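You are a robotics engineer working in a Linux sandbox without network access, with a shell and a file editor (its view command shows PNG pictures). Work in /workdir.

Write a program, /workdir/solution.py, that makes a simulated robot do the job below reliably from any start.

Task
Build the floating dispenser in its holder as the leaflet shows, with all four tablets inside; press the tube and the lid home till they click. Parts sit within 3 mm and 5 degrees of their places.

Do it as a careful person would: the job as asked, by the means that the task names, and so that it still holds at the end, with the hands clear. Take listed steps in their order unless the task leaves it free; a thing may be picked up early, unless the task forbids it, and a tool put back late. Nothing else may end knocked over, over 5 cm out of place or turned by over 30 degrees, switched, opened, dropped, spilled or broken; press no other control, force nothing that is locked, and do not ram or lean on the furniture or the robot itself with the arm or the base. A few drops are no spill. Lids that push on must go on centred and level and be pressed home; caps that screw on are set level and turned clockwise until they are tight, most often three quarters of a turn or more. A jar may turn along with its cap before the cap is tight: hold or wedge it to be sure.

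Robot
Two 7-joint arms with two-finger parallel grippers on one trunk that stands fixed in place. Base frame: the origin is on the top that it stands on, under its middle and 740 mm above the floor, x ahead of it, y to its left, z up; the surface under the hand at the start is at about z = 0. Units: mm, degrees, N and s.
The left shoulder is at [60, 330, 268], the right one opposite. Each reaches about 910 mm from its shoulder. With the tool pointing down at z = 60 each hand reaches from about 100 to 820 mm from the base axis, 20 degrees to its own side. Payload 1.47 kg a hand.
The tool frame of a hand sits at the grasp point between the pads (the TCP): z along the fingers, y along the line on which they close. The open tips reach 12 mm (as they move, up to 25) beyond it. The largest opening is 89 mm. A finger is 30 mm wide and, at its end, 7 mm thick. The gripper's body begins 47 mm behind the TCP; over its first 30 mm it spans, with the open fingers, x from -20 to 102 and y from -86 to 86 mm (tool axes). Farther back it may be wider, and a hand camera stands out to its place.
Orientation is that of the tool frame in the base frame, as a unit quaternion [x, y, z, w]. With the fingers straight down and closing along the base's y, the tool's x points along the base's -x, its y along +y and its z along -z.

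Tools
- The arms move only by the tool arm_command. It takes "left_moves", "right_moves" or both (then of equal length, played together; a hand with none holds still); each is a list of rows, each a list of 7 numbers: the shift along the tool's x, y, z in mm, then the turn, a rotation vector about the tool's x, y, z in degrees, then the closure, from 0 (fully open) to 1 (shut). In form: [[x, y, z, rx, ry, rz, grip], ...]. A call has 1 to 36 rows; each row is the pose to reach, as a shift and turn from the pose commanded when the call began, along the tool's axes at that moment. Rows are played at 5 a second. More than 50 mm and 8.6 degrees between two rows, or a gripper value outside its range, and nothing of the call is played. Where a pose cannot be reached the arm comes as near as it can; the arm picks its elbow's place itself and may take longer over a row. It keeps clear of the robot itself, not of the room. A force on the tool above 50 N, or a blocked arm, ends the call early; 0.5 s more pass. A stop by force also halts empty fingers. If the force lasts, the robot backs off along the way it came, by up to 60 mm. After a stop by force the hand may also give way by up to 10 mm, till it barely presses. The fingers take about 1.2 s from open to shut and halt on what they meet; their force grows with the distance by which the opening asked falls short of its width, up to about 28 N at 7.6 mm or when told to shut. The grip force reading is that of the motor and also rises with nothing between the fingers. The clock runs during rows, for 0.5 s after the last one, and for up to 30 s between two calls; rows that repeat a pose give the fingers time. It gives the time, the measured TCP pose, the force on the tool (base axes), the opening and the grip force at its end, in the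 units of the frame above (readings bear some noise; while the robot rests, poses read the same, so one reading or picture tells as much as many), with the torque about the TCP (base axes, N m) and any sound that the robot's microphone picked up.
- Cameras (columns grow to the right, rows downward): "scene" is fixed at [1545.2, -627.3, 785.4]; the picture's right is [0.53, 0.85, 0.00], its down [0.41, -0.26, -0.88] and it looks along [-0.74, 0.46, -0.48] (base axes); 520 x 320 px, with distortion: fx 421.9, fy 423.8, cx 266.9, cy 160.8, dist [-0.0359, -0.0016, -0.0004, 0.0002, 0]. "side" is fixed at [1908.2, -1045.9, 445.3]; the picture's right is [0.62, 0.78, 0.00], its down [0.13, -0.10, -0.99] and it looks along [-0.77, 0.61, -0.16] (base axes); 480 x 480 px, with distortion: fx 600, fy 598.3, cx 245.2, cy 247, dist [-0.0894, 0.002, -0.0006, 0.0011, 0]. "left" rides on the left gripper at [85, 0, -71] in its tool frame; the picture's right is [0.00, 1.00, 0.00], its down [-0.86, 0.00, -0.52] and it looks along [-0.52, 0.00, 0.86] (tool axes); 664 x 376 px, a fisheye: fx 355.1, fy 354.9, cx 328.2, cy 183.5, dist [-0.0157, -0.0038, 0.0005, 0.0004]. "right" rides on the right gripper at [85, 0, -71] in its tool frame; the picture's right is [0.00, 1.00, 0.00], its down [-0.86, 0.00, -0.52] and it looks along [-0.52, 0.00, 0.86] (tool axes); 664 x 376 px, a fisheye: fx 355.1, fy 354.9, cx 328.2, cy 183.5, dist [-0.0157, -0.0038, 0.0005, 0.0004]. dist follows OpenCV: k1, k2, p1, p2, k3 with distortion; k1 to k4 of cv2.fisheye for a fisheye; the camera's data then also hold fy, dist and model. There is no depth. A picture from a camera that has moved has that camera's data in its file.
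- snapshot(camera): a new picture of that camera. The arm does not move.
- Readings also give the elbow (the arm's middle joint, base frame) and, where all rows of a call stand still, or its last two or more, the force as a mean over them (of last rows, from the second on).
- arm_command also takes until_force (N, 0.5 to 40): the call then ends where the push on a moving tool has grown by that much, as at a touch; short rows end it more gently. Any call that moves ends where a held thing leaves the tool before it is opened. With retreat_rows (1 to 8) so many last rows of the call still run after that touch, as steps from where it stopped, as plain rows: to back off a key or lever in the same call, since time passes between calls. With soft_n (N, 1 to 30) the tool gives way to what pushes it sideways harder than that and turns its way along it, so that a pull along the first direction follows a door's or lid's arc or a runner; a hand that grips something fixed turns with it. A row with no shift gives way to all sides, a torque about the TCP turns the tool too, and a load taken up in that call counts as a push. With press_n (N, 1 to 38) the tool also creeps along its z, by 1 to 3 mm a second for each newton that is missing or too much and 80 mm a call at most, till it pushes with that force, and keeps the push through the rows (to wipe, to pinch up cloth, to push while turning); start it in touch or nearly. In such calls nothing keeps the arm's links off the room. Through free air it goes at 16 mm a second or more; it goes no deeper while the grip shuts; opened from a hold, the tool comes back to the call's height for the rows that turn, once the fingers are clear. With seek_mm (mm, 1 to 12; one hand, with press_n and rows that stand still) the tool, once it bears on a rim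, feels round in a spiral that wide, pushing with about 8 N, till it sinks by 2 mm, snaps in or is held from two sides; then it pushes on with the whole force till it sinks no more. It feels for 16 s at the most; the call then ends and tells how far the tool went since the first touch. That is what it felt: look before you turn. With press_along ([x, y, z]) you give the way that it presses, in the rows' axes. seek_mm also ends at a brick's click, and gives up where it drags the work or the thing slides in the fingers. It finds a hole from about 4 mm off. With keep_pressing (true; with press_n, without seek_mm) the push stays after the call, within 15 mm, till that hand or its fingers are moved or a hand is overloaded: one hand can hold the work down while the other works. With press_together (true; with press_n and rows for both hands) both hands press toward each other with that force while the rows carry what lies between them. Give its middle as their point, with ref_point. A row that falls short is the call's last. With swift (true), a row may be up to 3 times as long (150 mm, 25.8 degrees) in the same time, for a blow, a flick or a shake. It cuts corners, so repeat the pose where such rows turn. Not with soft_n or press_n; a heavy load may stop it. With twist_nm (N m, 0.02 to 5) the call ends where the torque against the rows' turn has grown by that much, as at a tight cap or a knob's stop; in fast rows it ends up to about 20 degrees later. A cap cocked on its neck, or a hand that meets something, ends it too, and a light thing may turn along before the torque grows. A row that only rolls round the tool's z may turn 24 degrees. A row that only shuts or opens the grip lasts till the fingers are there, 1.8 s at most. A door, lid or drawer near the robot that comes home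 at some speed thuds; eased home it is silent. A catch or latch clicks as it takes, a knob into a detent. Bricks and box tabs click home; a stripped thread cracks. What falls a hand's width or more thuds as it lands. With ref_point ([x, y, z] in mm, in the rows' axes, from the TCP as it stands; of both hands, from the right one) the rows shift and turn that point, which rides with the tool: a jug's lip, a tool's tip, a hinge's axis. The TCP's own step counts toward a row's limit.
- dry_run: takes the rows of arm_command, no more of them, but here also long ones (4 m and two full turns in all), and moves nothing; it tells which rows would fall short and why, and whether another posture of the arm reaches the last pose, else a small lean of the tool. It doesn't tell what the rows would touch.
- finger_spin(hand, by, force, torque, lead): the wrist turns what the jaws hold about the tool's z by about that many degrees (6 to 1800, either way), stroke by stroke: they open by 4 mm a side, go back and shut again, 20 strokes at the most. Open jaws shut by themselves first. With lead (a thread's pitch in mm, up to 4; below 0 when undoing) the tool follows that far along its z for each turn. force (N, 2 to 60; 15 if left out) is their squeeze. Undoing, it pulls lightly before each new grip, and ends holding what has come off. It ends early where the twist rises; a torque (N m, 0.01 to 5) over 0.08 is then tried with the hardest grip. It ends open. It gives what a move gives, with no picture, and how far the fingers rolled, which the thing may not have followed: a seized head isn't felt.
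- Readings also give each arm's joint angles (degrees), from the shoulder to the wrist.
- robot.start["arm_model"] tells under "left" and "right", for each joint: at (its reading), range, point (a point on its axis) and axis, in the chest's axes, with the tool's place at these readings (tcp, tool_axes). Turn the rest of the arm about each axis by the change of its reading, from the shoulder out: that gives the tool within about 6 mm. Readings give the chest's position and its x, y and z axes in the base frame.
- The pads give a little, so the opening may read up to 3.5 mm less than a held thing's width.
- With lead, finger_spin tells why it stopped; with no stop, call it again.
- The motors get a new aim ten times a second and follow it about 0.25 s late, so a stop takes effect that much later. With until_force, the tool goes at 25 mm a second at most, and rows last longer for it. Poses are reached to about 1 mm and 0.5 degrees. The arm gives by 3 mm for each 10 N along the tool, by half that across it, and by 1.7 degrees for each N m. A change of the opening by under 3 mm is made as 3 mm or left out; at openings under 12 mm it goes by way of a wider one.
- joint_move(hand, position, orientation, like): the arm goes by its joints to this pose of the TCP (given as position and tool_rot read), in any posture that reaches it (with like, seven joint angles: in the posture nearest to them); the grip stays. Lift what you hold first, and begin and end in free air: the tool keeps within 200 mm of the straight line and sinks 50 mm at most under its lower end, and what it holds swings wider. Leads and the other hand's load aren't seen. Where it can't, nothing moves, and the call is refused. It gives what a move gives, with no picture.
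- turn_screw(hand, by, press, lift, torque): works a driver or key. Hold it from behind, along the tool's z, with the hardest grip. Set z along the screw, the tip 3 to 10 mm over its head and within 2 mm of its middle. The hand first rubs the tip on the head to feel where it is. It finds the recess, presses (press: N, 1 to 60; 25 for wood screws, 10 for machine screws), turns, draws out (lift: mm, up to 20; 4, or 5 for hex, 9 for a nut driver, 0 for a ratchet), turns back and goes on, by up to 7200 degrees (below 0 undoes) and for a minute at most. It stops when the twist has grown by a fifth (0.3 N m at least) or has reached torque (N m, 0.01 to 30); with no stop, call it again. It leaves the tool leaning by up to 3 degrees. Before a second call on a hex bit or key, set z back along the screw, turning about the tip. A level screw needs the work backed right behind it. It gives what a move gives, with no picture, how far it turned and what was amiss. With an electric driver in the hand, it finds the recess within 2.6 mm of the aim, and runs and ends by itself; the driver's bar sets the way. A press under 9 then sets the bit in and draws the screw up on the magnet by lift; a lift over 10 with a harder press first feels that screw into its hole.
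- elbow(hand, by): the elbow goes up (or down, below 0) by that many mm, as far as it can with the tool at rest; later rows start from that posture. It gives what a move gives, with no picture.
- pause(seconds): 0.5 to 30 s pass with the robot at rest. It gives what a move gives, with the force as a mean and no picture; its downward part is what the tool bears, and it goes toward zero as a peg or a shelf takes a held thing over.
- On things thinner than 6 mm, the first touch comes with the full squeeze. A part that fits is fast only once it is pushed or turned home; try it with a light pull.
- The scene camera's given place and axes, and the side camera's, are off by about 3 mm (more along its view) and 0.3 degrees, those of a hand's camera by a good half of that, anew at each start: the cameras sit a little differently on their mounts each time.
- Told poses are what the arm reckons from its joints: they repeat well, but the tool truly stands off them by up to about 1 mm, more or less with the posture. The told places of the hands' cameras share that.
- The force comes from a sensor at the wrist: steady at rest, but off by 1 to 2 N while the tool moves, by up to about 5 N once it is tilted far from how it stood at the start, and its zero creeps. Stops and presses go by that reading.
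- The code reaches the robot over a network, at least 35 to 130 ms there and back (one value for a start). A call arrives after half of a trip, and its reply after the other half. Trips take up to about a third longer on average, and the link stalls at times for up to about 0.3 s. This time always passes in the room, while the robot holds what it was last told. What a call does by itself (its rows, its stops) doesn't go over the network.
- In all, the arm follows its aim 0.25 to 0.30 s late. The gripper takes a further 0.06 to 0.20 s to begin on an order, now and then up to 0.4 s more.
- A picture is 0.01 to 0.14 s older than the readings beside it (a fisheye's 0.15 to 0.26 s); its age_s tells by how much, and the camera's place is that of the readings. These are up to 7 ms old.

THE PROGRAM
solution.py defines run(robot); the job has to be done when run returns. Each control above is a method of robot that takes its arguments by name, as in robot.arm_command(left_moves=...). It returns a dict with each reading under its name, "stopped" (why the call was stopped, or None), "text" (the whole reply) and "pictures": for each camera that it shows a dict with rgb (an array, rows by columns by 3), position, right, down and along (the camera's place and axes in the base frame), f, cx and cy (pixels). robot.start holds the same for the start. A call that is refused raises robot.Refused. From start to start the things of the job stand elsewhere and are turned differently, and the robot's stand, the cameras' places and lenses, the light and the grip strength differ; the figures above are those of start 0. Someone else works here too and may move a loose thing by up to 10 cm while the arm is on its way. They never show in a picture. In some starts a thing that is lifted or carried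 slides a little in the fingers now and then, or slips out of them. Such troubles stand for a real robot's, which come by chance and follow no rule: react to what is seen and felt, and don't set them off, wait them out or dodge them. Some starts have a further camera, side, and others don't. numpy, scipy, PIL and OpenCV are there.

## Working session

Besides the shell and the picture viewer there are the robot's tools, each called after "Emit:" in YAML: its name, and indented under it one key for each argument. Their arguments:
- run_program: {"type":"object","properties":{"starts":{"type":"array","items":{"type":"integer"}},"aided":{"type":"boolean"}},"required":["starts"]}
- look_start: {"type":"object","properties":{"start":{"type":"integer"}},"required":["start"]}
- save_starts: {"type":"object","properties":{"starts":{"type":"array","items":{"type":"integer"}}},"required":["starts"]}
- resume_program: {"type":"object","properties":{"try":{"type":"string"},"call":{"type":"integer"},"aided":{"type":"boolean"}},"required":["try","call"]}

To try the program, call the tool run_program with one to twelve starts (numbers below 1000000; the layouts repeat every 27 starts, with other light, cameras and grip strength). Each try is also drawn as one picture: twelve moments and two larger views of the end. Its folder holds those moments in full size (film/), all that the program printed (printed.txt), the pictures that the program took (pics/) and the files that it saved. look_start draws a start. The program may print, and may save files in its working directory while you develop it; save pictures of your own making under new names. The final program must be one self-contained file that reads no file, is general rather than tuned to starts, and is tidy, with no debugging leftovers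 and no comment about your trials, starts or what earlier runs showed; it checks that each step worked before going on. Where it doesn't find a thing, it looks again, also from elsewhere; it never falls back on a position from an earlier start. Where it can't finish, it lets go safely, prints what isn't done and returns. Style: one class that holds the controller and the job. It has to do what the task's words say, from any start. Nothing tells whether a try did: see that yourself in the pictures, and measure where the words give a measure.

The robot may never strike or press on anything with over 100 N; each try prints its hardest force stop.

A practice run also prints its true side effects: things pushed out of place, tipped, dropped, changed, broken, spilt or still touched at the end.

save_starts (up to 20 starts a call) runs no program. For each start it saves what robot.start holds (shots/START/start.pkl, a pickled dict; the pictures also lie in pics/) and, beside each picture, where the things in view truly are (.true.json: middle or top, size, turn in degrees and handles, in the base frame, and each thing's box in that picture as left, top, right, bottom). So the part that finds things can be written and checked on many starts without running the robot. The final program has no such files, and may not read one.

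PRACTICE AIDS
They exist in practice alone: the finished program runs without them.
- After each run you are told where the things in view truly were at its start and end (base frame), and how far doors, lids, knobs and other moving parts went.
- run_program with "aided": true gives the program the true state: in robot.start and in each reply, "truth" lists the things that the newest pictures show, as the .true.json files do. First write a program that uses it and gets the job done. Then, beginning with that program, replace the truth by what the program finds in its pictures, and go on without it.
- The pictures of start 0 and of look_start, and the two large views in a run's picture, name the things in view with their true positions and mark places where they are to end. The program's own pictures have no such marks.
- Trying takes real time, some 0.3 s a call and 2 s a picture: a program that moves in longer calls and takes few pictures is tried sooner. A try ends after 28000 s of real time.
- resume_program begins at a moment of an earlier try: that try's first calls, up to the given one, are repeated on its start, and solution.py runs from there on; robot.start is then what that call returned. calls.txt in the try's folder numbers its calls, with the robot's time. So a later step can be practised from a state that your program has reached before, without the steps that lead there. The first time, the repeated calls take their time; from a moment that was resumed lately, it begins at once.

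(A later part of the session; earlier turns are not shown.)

```bash
cd /workdir && sed -n 1,520p src/60_job.py
```

```text
# ------------------------------------------------------------------------------------------
# The job
# ------------------------------------------------------------------------------------------
class Setback(Exception):
    """A step went otherwise than planned; the job goes on from a fresh look."""


class Cramped(Setback):
    """No plan was found within the usual margins."""


class HeldUp(Setback):
    """The arm did not follow its rows, though it met nothing."""


class DispenserBuilder:
    """Drives the robot and keeps track of the job. One hand works at a time while the other is parked."""

    def __init__(self, robot):
        self.robot, self.readings = robot, robot.start
        self.chains = {hand: arm_chain(robot.start["arm_model"][hand], robot.start) for hand in HANDS}
        self.opening = dict.fromkeys(HANDS, FULL_OPENING)
        self.mounts = {hand: np.zeros(6) for hand in HANDS}
        self.calibrated = set()
        self.sockets = {}            # the dispenser's axis, as each hand has seen it since the last step
        self.parking, self.parked_arm = {}, {}
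        self.active = None           # the hand that is away from its parking place
        self.held = None             # the part in the active hand, in the tool frame
        self.loose, self.built = [], []
        self.unchecked = None        # the hand that has yet to see the last of the built parts in its place
        self.clicked = False         # since the last part went in
        self.setbacks = 0            # likewise
        self.slack = 0.0             # how much of the room kept round the robot itself may be used up
        self.faults = []             # what is amiss with the parts that are in
        self.barred = []             # poses at which a hand was held up
        self.refused = []            # postures from which the elbow could not be set right
        self.chance = np.random.default_rng(0)
        self.focus = np.zeros(3)     # where a missing part is looked for first
        self.retrieving = False      # whether the last attempt broke off while a fallen part was being retrieved
        self.holder = self.table = self.furniture = None
        # The last three are raised where a picture shows too little to measure anything in it.
        self.mishaps = (Setback, robot.Refused, ValueError, IndexError, cv2.error)

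    def note(self, text):
        print(f"{self.readings['clock']:6.1f} s  {text}")

    # ---- readings and plain moves ------------------------------------------------------------
    def pose(self, hand):
        return (np.array(self.readings[hand + "_position"], float),
                Rotation.from_quat(self.readings[hand + "_tool_rot"]).as_matrix())

    def angles(self, hand):
        return np.array(self.readings[hand + "_joint angles"], float)

    def width(self, hand):
        return self.readings[hand + "_gripper_width"]

    def play(self, hand, poses, **options):
        """Plays poses as rows. Tells whether the call was stopped at a touch that was asked for."""
        for first in range(0, len(poses), CALL_ROWS):
            pos, rot = self.pose(hand)
            rows = [[*(place - pos) @ rot, *turn_between(rot, facing) @ rot, 1 - self.opening[hand] / FULL_OPENING]
                    for place, facing in poses[first:first + CALL_ROWS]]
            self.readings = self.robot.arm_command(**{hand + "_moves": np.array(rows).tolist()}, **options)
            stopped = self.readings["stopped"]
            self.clicked |= "snap" in self.readings["text"].partition("heard:")[2]
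            if "heard" in self.readings["text"]: self.debug("heard", self.readings["text"].partition("heard")[2].splitlines()[0])
            if self.held and self.width(hand) < PARTS[self.held.kind].width - 12:
                self.debug("slip", stopped, self.pose(hand)[0], self.width(hand))
                raise Setback(f"the {self.held.kind} slipped out of the fingers")
            if stopped and options:
                return True
            miss = np.linalg.norm(self.pose(hand)[0] - poses[:first + CALL_ROWS][-1][0])
            if stopped or (miss > 12 and "press_n" not in options):
                self.debug("short", hand, self.pose(hand)[0], poses[:first + CALL_ROWS][-1][0], self.angles(hand), self.readings["text"].splitlines()[-2][:200])
                self.barred += [(hand, *self.pose(hand)), (hand, *poses[-1])]
                raise Setback(stopped) if stopped else HeldUp("the arm fell short")
        return False

    def straight(self, hand, pos, rot=None, step=ROW_SHIFT, **options):
        """Goes to a pose along a straight line, in rows of at most `step`."""
        begin, facing = self.pose(hand)
        rotation = np.zeros(3) if rot is None else turn_between(facing, rot)
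        count = int(np.ceil(max(np.linalg.norm(pos - begin) / step, np.linalg.norm(rotation) / ROW_TURN, 1)))
        shares = np.minimum(np.arange(1, count + 2) / count, 1)
        return self.play(hand, [(begin + share * (pos - begin), turn(share * rotation) @ facing) for share in shares],
                         **options)

    def settle(self, hand, pos, rot):
        """Goes to a pose nearby and corrects what the arm leaves over."""
        for _ in range(4):
            if np.linalg.norm(self.pose(hand)[0] - pos) < 0.45:
                break
            self.straight(hand, pos, rot, step=15)

    def feel(self, hand, pos, force, rot=None):
        """Goes slowly towards a place; tells whether something was touched on the way."""
        return self.straight(hand, pos, rot, step=5, until_force=force)

    def set_fingers(self, hand, opening):
        self.opening[hand] = min(opening, FULL_OPENING)
        self.play(hand, [self.pose(hand)] * 3)

    def joint_move(self, hand, pos, rot, posture):
        self.readings = self.robot.joint_move(
            hand=hand, position=pos.tolist(), orientation=Rotation.from_matrix(rot).as_quat().tolist(),
            like=posture.tolist())
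        if self.readings["stopped"]:
            raise Setback(self.readings["stopped"])

    def look(self, hand):
        picture = self.robot.snapshot(camera=hand)["pictures"][hand]
        self.debug_picture(hand)
        return remounted(make_view(picture, self.width(hand)), self.mounts[hand])

    # ---- free space and routes -----------------------------------------------------------------
    def obstacles(self, hand, without=()):
        """What is in the way of a hand, apart from some parts and pieces of furniture."""
        return ([distance for name, distance in self.furniture.items() if name not in without]
                + [part_solid(part) for part in self.loose + self.built if not any(part is each for each in without)]
                + [drum(self.chains[hand].points[0] * [1, 1, 0], UP, PEDESTAL_RADIUS - self.slack / 3, 680)]
                + [self.parked_solid(OTHER[hand])])

    def parked_solid(self, hand):
        return ball_cluster(self.parked_arm[hand] - [0, 0, 0, self.slack])

    def arm_gaps(self, hand, postures):
        """Gaps between the arm's links and the room, the assembly and the other arm."""
        things = [*self.furniture.values(), *map(part_solid, self.built), floor_at(0.0)]
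        return clearances([arm_balls(self.chains[hand], each) for each in postures],
                          things + [self.parked_solid(OTHER[hand])])

    def hand_gaps(self, hand, poses, opening, held=None, without=(), floor=None):
        """Gaps between the hand, with what it holds, and all else. The fingers may come down to the
        table, unless a `floor` is given that they are to stay above."""
        fingers, body = hand_balls(opening)
        balls = np.vstack([fingers, body] + ([part_balls(held)] if held else []))
        gaps = clearances([placed_balls(balls, *pose) for pose in poses], self.obstacles(hand, without))
        lifted = [placed_balls(body if floor is None else balls, *pose) for pose in poses]
        return np.vstack([gaps, clearances(lifted, [floor_at(floor or 0.0)])])

    def postures_along(self, hand, angles, poses):
        """The postures that the arm takes along poses, or None if it can't follow them."""
        postures = [angles]
        for pos, rot in poses:
            postures.append(follow(self.chains[hand], postures[-1], pos, rot))
            if postures[-1] is None or abs(postures[-1] - postures[-2]).max() > 25:
                return None
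        return postures

    def spare(self, hand, pos, rot, *ends):
        """The least room (mm) and joint range (degrees) that the arm, with its elbow up, has to spare
        on its way from a pose to some places; below zero if it can't go there."""
        postures = [natural_posture(self.chains[hand], hand, pos, rot)]
        for end in ends if postures[0] is not None else ():
            line = np.linspace(pos, end, int(np.linalg.norm(end - pos) / 30) + 2)[1:]
            postures += self.postures_along(hand, postures[0], [(place, rot) for place in line]) or [None]
        if any(each is None for each in postures):
            return -1.0
        elbow, wrist = np.array(postures)[:, [3, 5]].T
        return min(elbow.min() - STRAIGHTEST_ELBOW - 3, 171 + self.slack / 6 - elbow.max(), wrist.min() - 12,
                   self.arm_gaps(hand, postures).min() - 9)

    def workable(self, options, now=True):
        """Sorts options (cost, hand, pos, rot, ends, ...) and leaves those that the arm can do, the
        easy ones first. With `now`, there has to be a way from where it is to the first of `ends`;
        without, only easy ones count."""
        tight = []
        for option in sorted(options, key=lambda each: each[0]):
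            spare = self.spare(*option[1:4], *option[4])
            if 0 <= spare < 8:
                tight.append(option)
            elif spare >= 8 and (not now or self.route(option[1], option[4][0], option[3]) is not None):
                yield option
        yield from (each for each in tight if now and self.route(each[1], each[4][0], each[3]) is not None)

    def can_swing(self, hand, first, last):
        """Whether there is room to go from one posture to another by the joints."""
        between = np.linspace(first, last, 7)
        poses = [forward(self.chains[hand], each)[:2] for each in between]
        gaps = self.hand_gaps(hand, poses, self.width(hand), self.held)
        return is_clear(gaps, 15) and is_clear(self.arm_gaps(hand, between), 8)

    def with_elbow_up(self, hand, angles):
        """A posture without the elbow's sideways drift, if that matters and there is room to take it."""
        chain = self.chains[hand]
        posture = follow(chain, angles, *forward(chain, angles)[:2], elbow_up=True)
        was_refused = any(abs(each - angles).max() < 4 for each in self.refused)
        if posture is None or abs(posture - angles).max() < 8 or was_refused:
            return angles
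        return posture if self.can_swing(hand, angles, posture) else angles

    def route(self, hand, pos, rot):
        """The lowest clear way to a pose, as legs between which the elbow is set right, or None."""
        chain, angles = self.chains[hand], self.angles(hand)
        begin, end = polar(chain, hand, *self.pose(hand)), polar(chain, hand, pos, rot)
        begin[3] = angles[6] + 180 + wrap(begin[3] - angles[6] - 180)
        opening = max(self.width(hand), self.opening[hand])
        for corners in ways_between(begin, end):
            legs = [leg for leg in (sweep(chain, hand, *pair) for pair in zip(corners, corners[1:])) if leg]
            poses = sum(legs, [self.pose(hand)])
            if not is_clear(self.hand_gaps(hand, poses, opening, self.held, floor=LOOSE_TOP), 20):
                continue
            postures = [angles]
            for leg in legs:
                more = self.postures_along(hand, self.with_elbow_up(hand, postures[-1]), leg)
                if more is None:
                    break
                postures += more
            else:
                gaps = self.arm_gaps(hand, postures)
                if is_clear(gaps, 8) and gaps[:, -1].min() > 5 and postures[-1][5] > 0:
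                    return legs
        return None

    def raise_elbow(self, hand):
        """Sets the elbow right where that is due; tells whether the arm is now as planned."""
        angles = self.angles(hand)
        posture = self.with_elbow_up(hand, angles)
        try:
            if posture is not angles:
                self.joint_move(hand, *self.pose(hand), posture)
        except self.robot.Refused:
            self.debug("refused", hand, angles, posture)
            self.refused.append(angles)
            return False
        return True

    def travel(self, hand, pos, rot):
        """Moves a hand through free air, after parking the other one."""
        if self.active not in (hand, None):
            self.park(self.active)
        legs = self.route(hand, pos, rot)
        if legs is None:
            raise Cramped("no clear way for the arm")
        self.active = hand
        for leg in legs:
            if not self.raise_elbow(hand):
                return self.travel(hand, pos, rot)
            self.play(hand, leg + leg[-1:])
        self.raise_elbow(hand)

    def park(self, hand):
        """Takes a hand to its parking place, by its joints if there is no other way."""
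        chain, roll = self.chains[hand], np.clip(self.angles(hand)[6] + 180, 45, 315)
        pos, rot = cartesian(chain, hand, [*self.parking[hand], roll, 0.0])
        try:
            self.travel(hand, pos, rot)
        except (Cramped, HeldUp):
            posture = natural_posture(chain, hand, pos, rot)
            if not self.can_swing(hand, self.angles(hand), posture):
                raise
            self.joint_move(hand, pos, rot, posture)
        self.active = hand if self.held else None

    def choose_parking(self, hand):
        """A place high up and as far to the hand's own side as the wall allows."""
        chain = self.chains[hand]
        for outward, radius in ((40, 390), (25, 390), (10, 390), (0, 360), (-10, 320), (-20, 320)):
            place = [SIDE[hand] * outward, radius, 380.0]
            poses = [cartesian(chain, hand, [*place, roll, 0.0]) for roll in range(45, 360, 45)]
            body = [placed_balls(hand_balls(FULL_OPENING)[1], *pose) for pose in poses]
            posture = natural_posture(chain, hand, *poses[3])
            balls = np.vstack([*body, arm_balls(chain, posture)])
            if (clearances([balls], self.furniture.values()).min() > 12
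                    and clearances(body, self.furniture.values()).min() > 25):
                break
        self.parking[hand] = place
        self.parked_arm[hand] = np.vstack([balls + [0, 0, 0, 15], shoulder_balls(chain, posture)])

    def effort(self, hand, pos, rot):
        """Rough cost of bringing a hand to a pose. It grows near the arm's limits and where the hand
        was held up before, and after setbacks it is blurred so that other choices get their turn."""
< truncated lines 274-278 >
...inalg.norm(turn_between(facing, rot)) < 35 for other, place, facing in self.barred)
        return (abs(then[3] - self.angles(hand)[6] - 180) / 90 + abs(then[0] - now[0]) / 90 + strain
                + 2 * (hand != self.active) + self.setbacks * self.chance.random())

    # ---- looking -------------------------------------------------------------------------------
    def survey(self):
        """Looks over the table with both hands and finds the furniture and the parts."""
        order = sorted(HANDS, key=lambda hand: SIDE[hand] * self.pose(hand)[0][1])
        for hand in order:
            self.straight(hand, np.maximum(self.pose(hand)[0], [-np.inf, -np.inf, LEAFLET_TOP + 65]))
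        views, leaflet = [], None
        for count, (place, tilt) in enumerate(SURVEY_POSES, 1):
            for hand in order:
                pos, rot = np.array(place, float) * [1, SIDE[hand], 1], attitude(0.0, tilt)
                self.joint_move(hand, pos, rot, natural_posture(self.chains[hand], hand, pos, rot))
                views.append(self.look(hand))
            if count >= 2:
                self.holder, leaflet = find_holder(views), find_leaflet(views)
                if self.holder is not None and leaflet is not None:
                    break
        else:
            raise Setback("the holder and the leaflet were not both found")
        self.table = cv2.convexHull(GROUND[ground_maps(views)["table"] > 0].astype(np.float32))
        self.furniture = furniture(self.holder, leaflet, find_wall(views, self.holder, leaflet))
        self.debug_room = (leaflet, find_wall(views, self.holder, leaflet))
        self.update(views)
        self.debug("holder", self.holder, len(self.loose))
        for hand in HANDS:
            self.choose_parking(hand)
        for hand in HANDS:
            self.park(hand)

    def is_open_table(self, place, margin=0.0):
        """Whether a place is on the table, within reach and clear of the furniture."""
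        shoulders = min(np.hypot(*(place - chain.points[0])[:2]) for chain in self.chains.values())
        point = np.array([[place[0], place[1], 20.0]])
        return (cv2.pointPolygonTest(self.table, (float(place[0]), float(place[1])), True) > 25 + margin
                and 75 + margin < shoulders < 950 and self.furniture["plate"](point * [1, 1, 0])[0] > 0
                and all(self.furniture[name](point)[0] > 8 + margin for name in ("leaflet", "socket", "mast_foot")))

    def update(self, views):
        """Brings the list of loose parts up to date with what some views show."""
        wanted = [LOOKS_LIKE.get(kind, kind) for kind in BUILD_ORDER[len(self.built):]]
        kept = [part for part in self.loose if not any(is_gone(view, part) for view in views)]
        self.loose = []
        for part in find_parts(views, wanted, self.is_open_table, self.built):
            twins = [old for old in kept if np.linalg.norm(old.centre - part.centre) < 30]
            kept = [old for old in kept if not any(old is twin for twin in twins)]
            for twin in twins:
                part.pointing, part.tints = part.pointing + twin.pointing, part.tints + twin.tints
                part.match = max(part.match, twin.match * (twin.kind == part.kind))
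            if part.pointing @ part.axis < 0:
                part.axis = other_way_round(part)
            known = sum(other.kind == part.kind for other in self.loose + kept)
            is_missing = known < wanted.count(part.kind) + (part.kind == "tablet")
            is_piece = part.kind == "tablet" and any(
                covers(part.view, old, part.centre, 2) for old in kept if old.kind in ("tube", "float"))
            if twins or (not is_piece and (part.match > SURE_MATCH or is_missing)):
                self.loose.append(part)
        self.loose += kept

    def forget(self, *parts):
        self.loose = [each for each in self.loose if not any(each is part for part in parts)]

    def viewpoints(self, point, distance, tilts, off_axis, hands=HANDS, yaws=range(0, 360, 15), nearest=0):
        """Poses at least `nearest` ahead of the trunk from which a hand's camera looks at a point. Those
        that are handy and have nothing in the line of sight come first."""
        options = []
        for hand in hands:
            obstacles = self.obstacles(hand)
            for rank, rot in ((rank, attitude(yaw, tilt)) for rank, tilt in enumerate(tilts) for yaw in yaws):
                pos = looking_at(point, distance, rot, off_axis)
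                if pos[0] > nearest and self.hand_gaps(hand, [(pos, rot)], FULL_OPENING, floor=LOOSE_TOP).min() > 20:
                    sight = np.linspace(point, pos + rot @ CAMERA_PLACE, 24)
                    hidden = not is_clear(np.array([gap(sight) for gap in obstacles]), 15)
                    options.append((self.effort(hand, pos, rot) + 2 * rank + 6 * hidden, hand, pos, rot, [pos]))
        return (option[1:4] for option in self.workable(options))

    def look_round(self, point, distance, tilts, hands):
        """Looks at a point from up to five sides; gives the views so far after each."""
        views, yaws = [], []
        while len(views) < 5:
            others = [yaw for yaw in range(0, 360, 15)
                      if all(abs(wrap(yaw - each)) > 55 + 30 * (len(yaws) < 3) for each in yaws)]
            hand, pos, rot = next(self.viewpoints(point, distance, tilts, 20, hands, others), (None, None, None))
            if hand is None:
                return
            self.opening[hand] = FULL_OPENING
            self.travel(hand, pos, rot)
            views.append(self.look(hand))
            yaws.append(yaw_and_tilt(rot)[0])
            yield views

    def calibrate(self, hand):
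        """Measures the holder and the mount of a hand's camera from several sides."""
        for views in self.look_round(np.array([*self.holder[:2], BOLT_TOP]), 210, (0, -20), [hand]):
            result = fit_holder_and_mount(views, self.holder) if len(views) >= 3 else None
            if result:
                self.holder, self.mounts[hand] = result[0], self.mounts[hand] + result[1]
                self.sockets[hand] = self.holder[:2]
                self.furniture.update(holder_solids(self.holder))
                self.calibrated.add(hand)
                self.debug("calibrated", hand, *result, len(views))
                return
        self.note(f"setback: the {hand} hand has no good view of the holder")

    def search_holder(self, kind):
        """Looks on and round the holder for a part that has fallen there; gives it if it is off the table."""
        middle = np.array([*self.holder[:2], 0.0])
        *_, views = [], *self.look_round(middle + UP * self.mouth() / 3, 230 + self.mouth() / 2, (12, 0), HANDS)
        places = middle + np.mgrid[-130:131:4, -130:131:4, 8:self.mouth() + 50:4].reshape(3, -1).T
        known = self.built + [part for part in self.loose if part.kind != LOOKS_LIKE.get(kind, kind)
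                              or np.linalg.norm((part.centre - middle)[:2]) > PLATE_HALF + 50]
        supports = [*holder_solids(self.holder).values(), *map(part_solid, self.built)]
        part = find_perched(views, kind, places, supports, known) if views else None
        self.debug("fallen", kind, len(views), self.pics, *([part.centre, part.axis, part.support, part.gap, is_perched(part)] if part else []))
        return part if part and part.support > 0.35 and part.gap < 4 and is_perched(part) else None

    def candidates(self, kind, least_match=0.0):
        """The loose parts that may be of a kind. The ballast is the disc with the least tint."""
        parts = [part for part in self.loose if part.kind == LOOKS_LIKE.get(kind, kind) and part.match >= least_match]
        if kind != "ballast" or not parts:
            return parts
        tint, palest = min(((np.median(part.tints or TINT_LIMIT), part) for part in parts), key=lambda each: each[0])
        return [palest] if tint < TINT_LIMIT or len(parts) > BUILD_ORDER.count("tablet") else []

    def search(self, kind):
        """Looks over the table, outwards from the focus, till a part of that kind is in sight."""
        if self.candidates(kind):
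            return
        cells = filter(self.is_open_table, (np.array([*cell, 10.0]) for cell in GROUND[::8, ::8].reshape(-1, 2)))
        cells = np.array(sorted(cells, key=lambda cell: np.linalg.norm(cell - self.focus)))
        while len(cells) and not self.candidates(kind, SURE_MATCH):
            unseen = np.linalg.norm(cells - cells[0], axis=1) > 60
            for hand, pos, rot in islice(self.viewpoints(cells[0], 400, (-15, 10), 22, nearest=170), 1):
                self.opening[hand] = FULL_OPENING
                self.travel(hand, pos, rot)
                view = self.look(hand)
                unseen &= ~(in_picture(view, project(view, cells), 45) & ~behind_fingers(view, cells, 6.0)
                            & (sight_lines(view, project(view, cells))[:, 2] < -0.7))
                self.follow_up(view, kind)
            cells = cells[unseen]
        if not self.candidates(kind):
            self.focus = np.array([*self.holder[:2], 0.0])
            if kind == BUILD_ORDER[len(self.built)] and self.active:
                self.count_in(self.active)
            raise Setback(f"no {kind} is on the table")

    def follow_up(self, view, kind):
        """Takes in what a view shows, and studies doubtful finds till a part of that kind is sure."""
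        self.update([view])
        if kind in DROPPED_IN and not self.candidates(kind, SURE_MATCH):
            self.loose += find_on_edge(view, self.is_open_table, self.loose + self.built)
        for part in [each for each in self.loose if each.kind == LOOKS_LIKE.get(kind, kind)]:
            if part.match < SURE_MATCH and not self.candidates(kind, SURE_MATCH):
                self.debug("doubtful", part.kind, part.centre, is_lying(part), float(part.match), self.pics)
                self.study(part)

    def locate(self, hand, part):
        """Measures a loose part from close by; None if it is no longer there."""
        view = self.look(hand)
        self.update([view])
        near = [each for each in self.loose
                if each.kind == part.kind and np.linalg.norm(each.centre - part.centre) < 30]
        for each in near:
            fit = fit_at_rest(view, each)
            match = outline_match(view, fit, 1.0, 3)[0]
            self.debug("locate", each.kind, fit.centre, fit.centre - each.centre, slant(each.axis), slant(fit.axis), fit.support, float(match), each.tints[:2], each.pointing @ each.axis, self.pics)
            if match + fit.support > 0.9:
                each.centre, each.axis, each.match = fit.centre, fit.axis, 1.0
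                each.pointing = fit.axis if each.kind in OPEN_END else each.pointing
                return each
        self.forget(*near)
        return None

    def measure_held(self, hand):
        """Measures how the part sits in the fingers; tells whether that worked."""
        view, (pos, rot) = self.look(hand), self.pose(hand)

        def fitted(guess, doubt):
            twists = twists_along(rot, (0, 3.0 * doubt), (2, 3.0 * doubt), (4, 5.0 * doubt), (1, 0.7), (3, 0.5))
            return fit_edges([view], in_base(guess, pos, rot), twists, 3)

        best = fitted(self.held, 1)
        if best.support < 0.55:
            wider = fitted(self.held, 3)
            best = wider if wider.support > max(best.support + 0.1, 0.42) else best
        if best.support < 0.4 and best.kind == "tube":
            fits = [fitted(swung(self.held, angle, slide), 2)
                    for angle in range(-150, 151, 15) for slide in (0, 18, 36)]
            best = max((fit for fit in fits if fit.support > 0.5 and fit.edges > 100),
                       key=lambda fit: (fit.support - 0.3) * fit.edges, default=best)
        self.debug("held", best.kind, in_tool(best, pos, rot).centre, in_tool(best, pos, rot).centre - self.held.centre, righting_tilt(in_tool(best, pos, rot)), best.support, self.width(hand), self.pics)
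        if best.support > 0.3:
            self.held = in_tool(best, pos, rot)
        return best.support > 0.3

    def inspect(self, hand):
        """Looks down on the assembly and measures where its axis stands. Gives the view if that worked
        and if most views show the newest part, where that is unchecked, in its place; otherwise None."""
        top, votes = max(self.built, key=top_of), 0
        point = np.array([*top.centre[:2], top_of(top)])
        tilts = (-15,) if self.unchecked and self.built[-1].kind == "tablet" else (-15, 0)
        self.opening[hand] = FULL_OPENING
        for _, pos, rot in islice(self.viewpoints(point, 135, tilts, 17, [hand]), 0, 12, 4):
            self.travel(hand, pos, rot)
            view = self.look(hand)
            fit = fit_from_above(view, top)
            newest = thing(self.built[-1].kind, [*fit.centre[:2], self.built[-1].centre[2]])
            self.debug("inspect", hand, top.kind, fit.centre, fit.support, self.built[-1].kind, len(self.built), self.pics, is_seated(view, newest), *([float(stack_height(view, newest) - top_of(newest)), np.array(tints([view], newest)), lies_flat(view, newest)] if newest.kind == "tablet" else []))
            if fit.support > 0.45:
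                votes += 1 if not self.unchecked or is_seated(view, newest) else -1
            if votes > 0:
                self.sockets[hand] = fit.centre[:2]
                for part in self.built:
                    part.centre[:2] = fit.centre[:2]
                return view
        return None

    def find_axis(self, hand):
        """Has a hand measure where the next part is to go."""
        if not self.built:
            self.calibrate(hand)
        elif not self.inspect(hand):
            raise Setback("the dispenser is not seen as it should be")

    # ---- planning ------------------------------------------------------------------------------
    def grasp_place(self, part, rot, lowest):
        """Where the TCP goes to take a part. Where room is short, the fingers stay above the plate and
        the flat parts while they take a lying sleeve or tube."""
        high = self.slack >= 20 and is_lying(part) and part.kind in ("sleeve", "tube")
        return grasp_position(part, rot, lowest, PARTS["lid"].height + 3.5 if high else 3.0)

    def grasps(self, part, lowest, hands, attitudes, without=(), penalty=lambda rot: 0.0):
        """The ways (cost, hand, orientation) to take a part, the best first. For a part that is
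        only thought to be there, `without` names the real one."""
        options, opening = [], min(PARTS[part.kind].width + FINGER_ROOM, FULL_OPENING)
        for hand in hands:
            for rot in attitudes:
                pos = self.grasp_place(part, rot, lowest)
                above = hover_position(part, pos, rot)
                if not 150 < np.linalg.norm((pos - 230 * rot[:, 2] - self.chains[hand].points[0])[:2]) < 760:
                    continue
```

```bash
cd /workdir && sed -n 521,1030p src/60_job.py
```

```text
                line = [(place, rot) for place in np.linspace(above, pos, 5)]
                gap = min(self.hand_gaps(hand, line, opening, without=[part, *without]).min(),
                          self.hand_gaps(hand, line[-1:], PARTS[part.kind].width, without=[part, *without]).min() + 1.5)
                if gap > 3 and (rot[2, 2] < -0.999 or is_clear(
                        self.hand_gaps(hand, line, opening, in_tool(part, pos, rot), [part, *without]), 3)):
                    cost = self.effort(hand, above, rot) + max(0.0, 16 - gap) / 3 + penalty(rot)
                    options.append((cost, hand, pos, rot, [above]))
        return ((cost, hand, rot) for cost, hand, _, rot, _ in self.workable(options, now=not without))

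    def direct_grasp(self, part, without=()):
        """The best way to take an upright part from straight above, or None."""
        attitudes = [attitude(yaw) for yaw in range(0, 360, 10) if slant(part.axis) < 20]
        hands = [hand for hand in HANDS if hand in self.calibrated]
        return next(self.grasps(part, PARTS[part.kind].grip, hands, attitudes, without), None)

    def shifting_grasps(self, part, goal, without=()):
        """The ways to take a part so that it can be left with its axis slanting by `goal`."""
        yaws = [yaw for yaw in heading(part.axis) + np.arange(0, 360, 10 if self.slack else 20)
                if abs(level(yaw + 90) @ part.axis) < 0.12]
        step = (10 if is_lying(part) else 14) // (2 if self.slack else 1)
        attitudes = [attitude(yaw, tilt) for yaw in yaws for tilt in range(-70, 71, step)]

        def last_tilt(rot, aim=goal):
            return righting_tilt(in_tool(part, part.centre, rot), aim)

        if is_overturned(part):
            attitudes = [attitude(yaw, BRIM_TILT - last_tilt(attitude(yaw), 180.0)) for yaw in yaws]
        return self.grasps(part, shifting_grip(part), HANDS, [rot for rot in attitudes if abs(last_tilt(rot)) < 88],
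                           without, lambda rot: (yaw_and_tilt(rot)[1] ** 2 + last_tilt(rot) ** 2) / 35 ** 2)

    def free_spots(self, place, radius, without):
        """Places with room for a part and the fingers round it, the nearest and roomiest first."""
        cells = np.array([[*cell, 10.0] for cell in GROUND[::5, ::5].reshape(-1, 2)])
        gap = np.min([distance(cells) for distance in self.obstacles(HANDS[0], without)], axis=0) - radius
        reach = np.array([np.linalg.norm((cells - chain.points[0])[:, :2], axis=1) for chain in self.chains.values()])
        cost = (np.linalg.norm(cells - place, axis=1) + 4 * np.maximum(70 - gap, 0)
                + 3 * np.maximum(abs(reach - 450) - 130, 0).min(0) + 4 * np.maximum(240 - cells[:, 0], 0)
                + 4 * np.maximum(200 - np.linalg.norm(cells[:, :2] - self.holder[:2], axis=1), 0)
                + sum(300 * (np.linalg.norm((cells - pos)[:, :2], axis=1) < 110) for _, pos, _ in self.barred))
        spots = []
        for index in np.argsort(cost):
            if gap[index] > 30 and self.is_open_table(cells[index], radius + 40) and all(
                    np.linalg.norm(cells[index] - spot) > 70 for spot in spots):
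                spots.append(cells[index])
                yield cells[index]

    def resting_place(self, hand, held, goal, part):
        """Where a hand can leave a part that it holds, or will hold, as `held`, the axis slanting by
        `goal`, for the work to go on from there: (the part's middle, the tool's yaw), or None."""
        shape, tilt, lying = PARTS[held.kind], righting_tilt(held, goal), 45 < goal < 135
        radius = max(shape.radius, shape.height / 2 * lying)
        opening = min(shape.width + FINGER_ROOM, FULL_OPENING)
        for spot in islice(self.free_spots(part.centre, radius, [part]), 14):
            options = []
            for yaw in range(0, 360, 20):
                rot = attitude(yaw, tilt)
                axis = rot @ held.axis
                left = thing(held.kind, resting(held.kind, spot, heading(axis) if lying else None).centre, axis)
                left.centre += is_toppling(left) * 0.85 * shape.radius * level(heading(axis))
                pos = left.centre - rot @ held.centre
                ends = [pos + UP * LIFT, parting_position(left, pos, rot)]
                line = [(place, rot) for end in ends for place in np.linspace(end, pos, 4)]
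                gap = self.hand_gaps(hand, line, opening, without=[part]).min()
                if gap > 4:
                    cost = self.effort(hand, ends[0], rot) + max(0.0, 25 - gap) / 4
                    options.append((cost, hand, pos, rot, ends, left, yaw))
            for *_, left, yaw in islice(self.workable(options, now=held is self.held), 5 if lying else 1):
                if goal > 135 or is_toppling(left) or (next(self.shifting_grasps(left, 0.0, [part]), None) if lying
                                                       else self.direct_grasp(left, [part])):
                    return left.centre, yaw
        return None

    def rearrangement(self, part):
        """How a part that can't be built in as it rests gets nearer to that:
        (hand, orientation to take it with, slant to leave it at), or None."""
        lying = lying_slant(part.kind)
        for goal in (0.0, lying) if is_lying(part) else (0.0,) if slant(part.axis) < 45 else (lying, 180.0):
            for _, hand, rot in islice(self.shifting_grasps(part, goal), 8):
                held = in_tool(part, self.grasp_place(part, rot, shifting_grip(part)), rot)
                if self.resting_place(hand, held, goal, part):
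                    return hand, rot, goal
        return None

    def seat(self, hand, kind):
        """A part as it is to sit in the dispenser, by a hand's own measure of its axis."""
        shape = PARTS[kind]
        below = sum(part.kind == kind for part in self.built) * shape.height
        return thing(kind, [*self.sockets.get(hand, self.holder[:2]), shape.seat + below + shape.height / 2])

    def mouth(self):
        """The height over which the next part has to be brought in."""
        return max([SOCKET_TOP, *map(top_of, self.built)])

    def holding_pose(self, centre, yaw, goal=0.0):
        """The tool's pose that brings the held part to a place, its axis slanting by `goal`."""
        rot = attitude(yaw, righting_tilt(self.held, goal))
        return centre - rot @ self.held.centre, rot

    def insertion_yaw(self, hand):
        """The best yaw of the tool for building the held part in."""
        shape, seat, options = PARTS[self.held.kind], self.seat(hand, self.held.kind), []
        for yaw in range(0, 360, 15):
            pos, rot = self.holding_pose(seat.centre, yaw)
            above = pos + UP * (self.mouth() + 30 - foot_of(seat))
            pos[2] = max(pos[2], self.mouth() + tip_reach(shape.width) - 15) if seat.kind in DROPPED_IN else pos[2]
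            gap = self.hand_gaps(hand, [(above, rot), (pos, rot)], shape.width + 16,
                                 without=["plate", "socket", *self.built]).min()
            if gap > 8:
                options.append((self.effort(hand, above, rot) + max(0.0, 30 - gap) / 10, hand, pos, rot, [above], yaw))
        for *_, yaw in self.workable(options):
            return yaw
        raise Cramped("the holder is out of this hand's reach")

    # ---- handling ------------------------------------------------------------------------------
    def approach(self, hand, part, rot, lowest):
        """Brings the open hand over a part."""
        self.focus, self.opening[hand] = part.centre.copy(), min(PARTS[part.kind].width + FINGER_ROOM, FULL_OPENING)
        self.travel(hand, hover_position(part, self.grasp_place(part, rot, lowest), rot), rot)

    def take(self, hand, part, rot, lowest, kind):
        """Looks at a part on the table from above it, takes it and lifts it."""
        self.approach(hand, part, rot, lowest)
        centre, axis = part.centre.copy(), part.axis.copy()
        seen = self.locate(hand, part)
        if (seen is None or np.linalg.norm(seen.centre - centre) > 14 or seen.axis @ axis < 0.97
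                or not any(seen is each for each in self.candidates(kind))):
            raise Setback(f"the {kind} is not where or as it was seen")
        if is_lying(seen):
            rot = turn([0, 0, wrap(heading(seen.axis) - heading(axis))]) @ rot
        target = thing(kind, [*seen.centre[:2], rest_height(kind, is_lying(seen))], seen.axis)
        self.lift(hand, seen, target, rot, lowest)

    def lift(self, hand, seen, target, rot, lowest):
        """Closes the fingers on a part that was `seen` and is taken for `target`, and lifts it."""
        kind, shape, pos = target.kind, PARTS[target.kind], self.grasp_place(target, rot, lowest)
        above = hover_position(seen, pos, rot)
        self.straight(hand, above, rot)
        if self.feel(hand, pos, 6.0) and np.linalg.norm(self.pose(hand)[0] - pos) > 2.5:
            self.barred.append((hand, pos, rot))
            self.straight(hand, above)
            raise Setback(f"the fingers met something on the way to the {kind}")
        self.set_fingers(hand, 0.0)
        width, expected = self.width(hand), BRIM_WIDTH if is_overturned(target) else shape.width
        self.debug("grip", kind, width, self.readings[hand + "_grasp_force"], self.pose(hand)[0] - pos, "tilt", float(yaw_and_tilt(rot)[1]))
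        if abs(width - expected + 0.7) > 3.2 or (kind == "ballast" and width > WIDEST_BALLAST):
            if kind == "ballast" and abs(width - PARTS["tablet"].width) < 1.6:
                seen.tints = [1.0] * 99   # by its width it is a tablet, whatever later views make of its tint
            self.set_fingers(hand, shape.width + FINGER_ROOM)
            self.straight(hand, above)
            raise Setback(f"the fingers closed to {width:.1f} mm, which is no {kind}")
        self.forget(seen)
        self.held = in_tool(target, *self.pose(hand))
        self.held.centre[1], self.held.axis = (target.centre - pos) @ rot[:, 1], unit(self.held.axis * [1, 0, 1])
        self.straight(hand, above, step=25)
        self.measure_held(hand)

    def release(self, hand, room):
        width, self.held = PARTS[self.held.kind].width, None
        self.set_fingers(hand, width + room)

    def put_down(self, hand, goal):
        """Leaves the held part on a free spot, its axis slanting by `goal`."""
        place = self.resting_place(hand, self.held, goal, in_base(self.held, *self.pose(hand)))
        if place is None:
            raise Cramped(f"there is no room to put the {self.held.kind} down")
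        pos, rot = self.holding_pose(*place, goal)
        self.travel(hand, pos + UP * LIFT, rot)
        self.measure_held(hand)
        pos, rot = self.holding_pose(*place, goal)
        if np.linalg.norm(turn_between(self.pose(hand)[1], rot)) > 25:
            raise Setback(f"the {self.held.kind} has swung in the fingers")
        self.straight(hand, pos + UP * (LIFT - 10), rot)
        touched = self.feel(hand, pos - 12 * UP, 4.0)
        self.debug("put", self.held.kind, touched, self.pose(hand)[0] - pos, goal)
        if not touched or self.pose(hand)[0][2] > pos[2] + 10:
            self.barred.append((hand, pos, rot))
            raise Setback(f"the {self.held.kind} did not come down on the table")
        part = in_base(self.held, *self.pose(hand))
        self.release(hand, FINGER_ROOM)
        self.focus = part.centre
        if not is_toppling(part):
            self.loose.append(thing(LOOKS_LIKE.get(part.kind, part.kind), place[0], part.axis,
                                    match=1.0, pointing=part.axis, tints=[float(part.kind == "tablet")] * 3))
        self.straight(hand, parting_position(part, *self.pose(hand)), step=6 if is_toppling(part) else 20)

    def fetch(self, kind):
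        """Takes a part of a kind upright into a hand, after standing it up or shifting it if need be."""
        for _ in range(5):
            self.search(kind)
            parts = self.candidates(kind)
            options = [(*grasp, part) for part in parts for grasp in [self.direct_grasp(part)] if grasp]
            if options:
                _, hand, rot, part = min(options, key=lambda each: each[0] + 5 * (each[3].match < 0.68))
                if hand in self.sockets:
                    self.take(hand, part, rot, PARTS[kind].grip, kind)
                    return hand
                self.find_axis(hand)
                continue
            nearest = min(parts, key=lambda each: np.linalg.norm(each.centre[:2] - self.holder[:2]))
            part = self.study(nearest)
            if part is None:
                self.forget(nearest)
            elif not (self.direct_grasp(part) or self.shift(part) or any(map(self.shift, self.blockers(part)))):
                if self.slack == MOST_SLACK:
                    self.forget(part)
                raise Cramped(f"the {kind} can't be taken where it is")
        raise Setback(f"the {kind} did not come to hand")

    def blockers(self, part):
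        """The loose parts without which another one could be taken."""
        return (other for other in self.loose if other is not part and np.linalg.norm(other.centre - part.centre) < 140
                and next(self.shifting_grasps(part, 0.0, [part, other]), None))

    def tip_over(self, disc):
        """Pushes a disc that stands on its edge over with the shut fingers; tells whether there was a way."""
        shape, options = PARTS[disc.kind], []
        for way in (disc.axis, -disc.axis):
            fallen = resting(disc.kind, disc.centre + way * (shape.radius + shape.height / 2))
            room = clearances([part_balls(fallen)], self.obstacles(HANDS[0], [disc])).min()
            for rot in (attitude(heading(way) + yaw, tilt) for yaw in range(0, 360, 90) for tilt in (0, -25, 25)):
                begin = pushing_position(disc, way, rot)
                end, above = begin + PUSH_STROKE * way, hover_position(disc, begin, rot)
                line = [(place, rot) for start in (above, end) for place in np.linspace(start, begin, 4)]
                for hand in HANDS:
                    gap = self.hand_gaps(hand, line, 0.0, without=[disc]).min()
                    if gap > 4 and room > -5:
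                        cost = self.effort(hand, above, rot) + max(0.0, 20 - min(gap, room)) / 4 + 20 * (1 + rot[2, 2])
                        options.append((cost, hand, begin, rot, [above, end], fallen))
        for _, hand, begin, rot, (above, end), fallen in self.workable(options):
            self.opening[hand] = 0.0
            self.travel(hand, above, rot)
            if not self.feel(hand, begin, 6.0):
                self.feel(hand, end, 6.0)
            self.debug("tipped", hand, yaw_and_tilt(rot), self.pose(hand)[0] - end, fallen.centre, self.readings["stopped"] is not None)
            self.straight(hand, self.pose(hand)[0] + above - begin, step=20)
            disc.centre, disc.axis, disc.tints = fallen.centre, fallen.axis, []
            self.study(disc)
            return True
        return False

    def shift(self, part):
        """Leaves a loose part on a free spot, upright or nearer to that; tells whether there was a way."""
        if is_on_edge(part) and self.tip_over(part):
            return True
        plan = self.rearrangement(part)
        if plan:
            hand, rot, goal = plan
            is_ballast = len(self.built) <= BUILD_ORDER.index("ballast") and any(
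                part is each for each in self.candidates("ballast"))
            self.take(hand, part, rot, shifting_grip(part), "ballast" if is_ballast else part.kind)
            self.put_down(hand, goal)
        return plan is not None

    def retrieve(self, kind):
        """Takes a part that has fallen onto the holder or the dispenser to a free spot."""
        part = self.search_holder(kind)
        if part is None:
            return
        offset = part.centre - self.seat(self.active, kind).centre
        if np.linalg.norm(offset[:2]) < 10 if kind in DROPPED_IN else np.linalg.norm(offset) < 4:
            return self.count_in(self.active)
        self.forget(*(each for each in self.loose if np.linalg.norm(each.centre - part.centre) < 30))
        plan = self.rearrangement(part)
        if plan is None:
            raise Cramped(f"the fallen {kind} can't be taken where it is")
        hand, rot, goal = plan
        self.approach(hand, part, rot, shifting_grip(part))
        seen = fit_freely([*part.views, self.look(hand)], part, 0.3)
        self.debug("refit", seen.centre, seen.axis, seen.support, self.pics)
        self.lift(hand, seen, seen, rot, shifting_grip(part))
        self.put_down(hand, goal)

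    def clear_way(self, kind):
        """Shifts those parts that the next one, once it is in, would leave the hands no room to take."""
        for later in BUILD_ORDER[len(self.built) + 1:]:
            self.search(later)
            near = [part for part in self.candidates(later) if np.linalg.norm(part.centre[:2] - self.holder[:2]) < 220]
            self.built.append(self.seat(HANDS[0], kind))
            cramped = [part for part in near if not self.direct_grasp(part, [part])]
            self.built.pop()
            for part in cramped:
                if self.shift(part):
                    break

    def study(self, part):
        """Takes a good look at a part; gives it as now known, or None if it is not seen."""
        self.focus = part.centre.copy()
        across = [yaw for yaw in range(0, 360, 15) if abs(level(yaw) @ part.axis) < 0.8]
        for hand, pos, rot in self.viewpoints(part.centre, 250, (0, 15, 30, -20), 22, yaws=across):
            self.opening[hand] = FULL_OPENING
            self.travel(hand, pos, rot)
            return self.locate(hand, part)
        return None

    def insert(self, hand):
        """Lowers the held part onto its seat, or as far as the fingers go with a part that is dropped in."""
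        kind, yaw = self.held.kind, self.insertion_yaw(hand)
        shape, seat = PARTS[kind], self.seat(hand, kind)
        over = seat.centre + UP * (self.mouth() - foot_of(seat))
        self.travel(hand, *self.holding_pose(over + 30 * UP, yaw))
        for _ in range(3):
            if not self.measure_held(hand) or abs(righting_tilt(self.held)) > 12:
                raise Setback(f"the {kind} sits badly in the fingers")
            pos, rot = self.holding_pose(over + 8 * UP, yaw)
            self.straight(hand, pos, rot, step=15)
            self.settle(hand, pos, rot)
            pos = self.holding_pose(seat.centre, yaw)[0]
            if kind in DROPPED_IN:
                pos[2] = self.mouth() + tip_reach(shape.width)
            self.feel(hand, pos - 6 * UP, 3.0 if kind in DROPPED_IN else 5.0)
            self.debug("down", kind, self.pose(hand)[0] - pos, self.readings[hand + "_wrist_force"], self.readings["stopped"] is not None)
            if self.pose(hand)[0][2] > pos[2] + 4:
                self.play(hand, [self.pose(hand)] * 3, press_n=8, seek_mm=3)
                self.debug("seek", kind, self.pose(hand)[0] - pos, self.readings[hand + "_wrist_force"], self.readings["stopped"], self.readings["text"].splitlines()[-2][:200])
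                self.ease_off(hand)
            if self.pose(hand)[0][2] < pos[2] + 4:
                return
            self.straight(hand, [*self.pose(hand)[0][:2], self.holding_pose(over, yaw)[0][2] + 20], step=15)
        raise Setback(f"the {kind} does not go in")

    def ease_off(self, hand):
        """Takes the load off the hand before it lets go or draws back."""
        self.play(hand, [self.pose(hand)] * 5, press_n=2)
        self.debug("eased", self.pose(hand)[0], self.readings[hand + "_wrist_force"], self.clicked)

    def press(self, hand, kind):
        """Presses straight down, harder each time, till a click is heard, and eases off."""
        for force in PRESS_FORCES[kind]:
            if not self.clicked:
                self.play(hand, [self.pose(hand)] * 5, press_n=force)
                self.debug("press", force, self.pose(hand)[0], self.readings[hand + "_wrist_force"], self.clicked)
        self.ease_off(hand)

    def press_from_above(self, hand, part):
        """Presses a part home with the finger tips."""
        pos = part.centre + UP * (PARTS[part.kind].height / 2 + tip_reach(PRESSING_OPENING))
        attitudes = [attitude(yaw) for yaw in range(0, 360, 15)]
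        for _, _, rot in islice(self.grasps(part, PARTS[part.kind].height, [hand], attitudes, self.built), 1):
            self.opening[hand] = PRESSING_OPENING
            self.travel(hand, pos + 40 * UP, rot)
            self.settle(hand, pos + 20 * UP, rot)
            if self.feel(hand, pos - 5 * UP, 5.0):
                self.press(hand, part.kind)
            self.straight(hand, pos + 50 * UP, step=20)

    def tip_over_ballast(self, hand):
        """If the camera shows the ballast on its edge, tips it over with one finger inside the sleeve.
        Tells whether it tried."""
        view = self.look(hand)
        sleeve = fit_from_above(view, self.built[0])
        disc = fit_on_edge(view, sleeve)
        self.debug("edge", sleeve.centre, disc.centre, heading(disc.axis), disc.support, self.pics)
        if disc.support <= 0.4:
            return False
        side = disc.axis * np.copysign(1.0, (sleeve.centre - disc.centre) @ disc.axis)
        pos = sleeve.centre * [1, 1, 0] + side * (TIPPING_START + TIPPING_OPENING / 2)
        pos[2] = disc.centre[2] + 8 + tip_reach(TIPPING_OPENING)
        options = [(self.effort(hand, pos, rot), hand, pos, rot, [pos + 70 * UP])
                   for rot in (attitude(heading(side) + each) for each in (-90, 90))
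                   if self.hand_gaps(hand, [(pos, rot)], TIPPING_OPENING, without=self.built).min() > 3]
        for _, _, _, rot, _ in self.workable(options):
            self.opening[hand] = TIPPING_OPENING
            self.travel(hand, pos + 70 * UP, rot)
            self.settle(hand, pos + 38 * UP - 5 * side, rot)
            for aim in (pos + 14 * UP - 5 * side, pos + 14 * UP, pos, pos - TIPPING_STROKE * side):
                self.feel(hand, aim, 6.0)
                self.debug("tip", self.pose(hand)[0] - aim, self.readings[hand + "_wrist_force"], self.readings["stopped"] is not None)
                if np.linalg.norm(self.pose(hand)[0] - aim) > 5:
                    break
            self.straight(hand, [*(pos - TIPPING_STROKE / 2 * side)[:2], self.pose(hand)[0][2] + 10], step=10)
            self.straight(hand, self.pose(hand)[0] + 60 * UP, step=20)
            return True
        return False

    def build_in(self, hand):
        """Puts the held part into the dispenser and presses it home if it is one that clicks."""
        kind = self.held.kind
        self.insert(hand)
        if kind in PRESS_FORCES:
            self.press(hand, kind)
        if kind in DROPPED_IN:
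            self.straight(hand, self.pose(hand)[0] + 1.2 * UP)
        self.count_in(hand)
        self.release(hand, 8.0 if kind in DROPPED_IN else 16.0)
        self.straight(hand, [*self.pose(hand)[0][:2], self.mouth() + 55], step=20)

    def count_in(self, hand):
        """Takes the next part to be in the dispenser, until that hand has checked it."""
        self.built.append(self.seat(hand, BUILD_ORDER[len(self.built)]))
        self.sockets, self.unchecked = {}, hand

    def check(self, hand):
        """Makes sure that the newest part is in its place and has clicked if it should."""
        part = self.built[-1]
        view = self.inspect(hand)
        for _ in range(3):
            if not view and part.kind == "ballast" and self.tip_over_ballast(hand):
                view = self.inspect(hand)
        if not view:
            self.unchecked, self.focus = None, self.built.pop().centre * [1, 1, 0]
            raise Setback(f"the {part.kind} is not seen in its place")
        for _ in range(2):
            if part.kind in PRESS_FORCES and not self.clicked:
                self.press_from_above(hand, part)
                self.sockets = {}
        if part.kind in PRESS_FORCES and not self.clicked:
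            self.faults.append(f"the {part.kind} did not click")
        if part.kind == "tablet" and "tablet" not in BUILD_ORDER[len(self.built):] and not lies_flat(view, part):
            self.faults.append("the tablets do not all lie flat")
        self.note(f"the {part.kind} is in")
        self.unchecked, self.clicked, self.setbacks, self.slack = None, False, 0, 0.0

    def back_off(self, hand):
        """Draws a hand up into free air; each setback in a row tries it in another direction."""
        pos, rot = self.pose(hand)
        shoulder = min((chain.points[0] for chain in self.chains.values()), key=lambda each: np.linalg.norm(each - pos))
        way = UP + (-rot[:, 2], 0.0, level(heading(pos - shoulder)))[(self.setbacks - 1) % 3]
        floor = LOOSE_TOP
        if np.linalg.norm(pos[:2] - self.holder[:2]) < 120:
            way, floor = UP - rot[:, 2], self.mouth()
        balls = np.vstack([hand_balls(self.width(hand))[0]] + ([part_balls(self.held)] if self.held else []))
        rise = floor + 20 - placed_balls(balls, pos, rot)[:, 2].min()
        self.straight(hand, pos + way / way[2] * max(rise, 0.0), step=20)

    def recover(self):
        """Gets the active hand empty and into free air after a setback."""
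        hand = self.active
        if hand is None:
            return
        if self.held and self.width(hand) < PARTS[self.held.kind].width - 6:
            kind, self.focus, self.held = self.held.kind, self.pose(hand)[0] * [1, 1, 0], None
            if np.linalg.norm(self.focus[:2] - self.holder[:2]) < 90 and kind == BUILD_ORDER[len(self.built)]:
                self.count_in(hand)
        if self.held is None:
            self.opening[hand] = max(self.width(hand), self.opening[hand], 30.0)
        self.back_off(hand)
        if self.setbacks % 3 == 2:
            self.park(hand)
        if self.held:
            self.sockets = {}
            self.put_down(hand, self.resting_slant(hand))

    def resting_slant(self, hand):
        """The slant of the held part's axis at which it is easiest to put down, upright if that can be."""
        part = in_base(self.held, *self.pose(hand))
        goals = [goal for goal in (0.0, lying_slant(part.kind), 180.0) if abs(righting_tilt(self.held, goal)) < 88]
        return next((goal for goal in goals if self.resting_place(hand, self.held, goal, part)), 0.0)

    def let_go(self):
        """Leaves the hands empty and out of the way; a part that can't be taken elsewhere is lowered where it is."""
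        for attempt in range(6):
            self.setbacks = attempt + 1
            try:
                if self.held and attempt >= 3:
                    self.feel(self.active, self.pose(self.active)[0] * [1, 1, 0], 4.0)
                    self.release(self.active, FINGER_ROOM)
                self.recover()
                if self.active:
                    self.park(self.active)
                return
            except self.mishaps as setback:
                self.note(f"setback: {setback}")

    # ---- the whole job -------------------------------------------------------------------------
    def advance(self):
        """Builds the next part in."""
        if self.setbacks:
            self.recover()
        for hand in HANDS:
            if hand not in self.calibrated and not self.built:
                self.calibrate(hand)
        if not self.unchecked:
            near_holder = np.linalg.norm(self.focus[:2] - self.holder[:2]) < 125
            self.retrieving = self.setbacks > 0 and near_holder and not self.clicked and not self.retrieving
            if self.retrieving:
                self.retrieve(BUILD_ORDER[len(self.built)])
                self.retrieving = False
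        if not self.unchecked:
            kind = BUILD_ORDER[len(self.built)]
            if kind in ("tube", "float") and self.setbacks < 3:
                self.clear_way(kind)
            self.build_in(self.fetch(kind))
        self.check(self.unchecked)

    def run(self):
        """Builds the dispenser, going on after each setback, and tells what is not done."""
        try:
            self.survey()
            while self.unchecked or len(self.built) < len(BUILD_ORDER):
                try:
                    self.advance()
                except self.mishaps as setback:
                    self.note(f"setback: {setback}")
                    self.setbacks += 1
                    self.slack = min(self.slack + 10 * isinstance(setback, Cramped), MOST_SLACK)
                    if self.setbacks > MOST_SETBACKS:
                        raise
        except self.mishaps as setback:
            print(f"Stopped: {setback}.")
        undone = [f"the {kind} is not in" for kind in BUILD_ORDER[len(self.built) - bool(self.unchecked):]]
        undone += self.faults
        self.let_go()
        print("Not done: " + "; ".join(undone) + "." if undone else "Done: the dispenser is built.")


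def run(robot):
    DispenserBuilder(robot).run()
```

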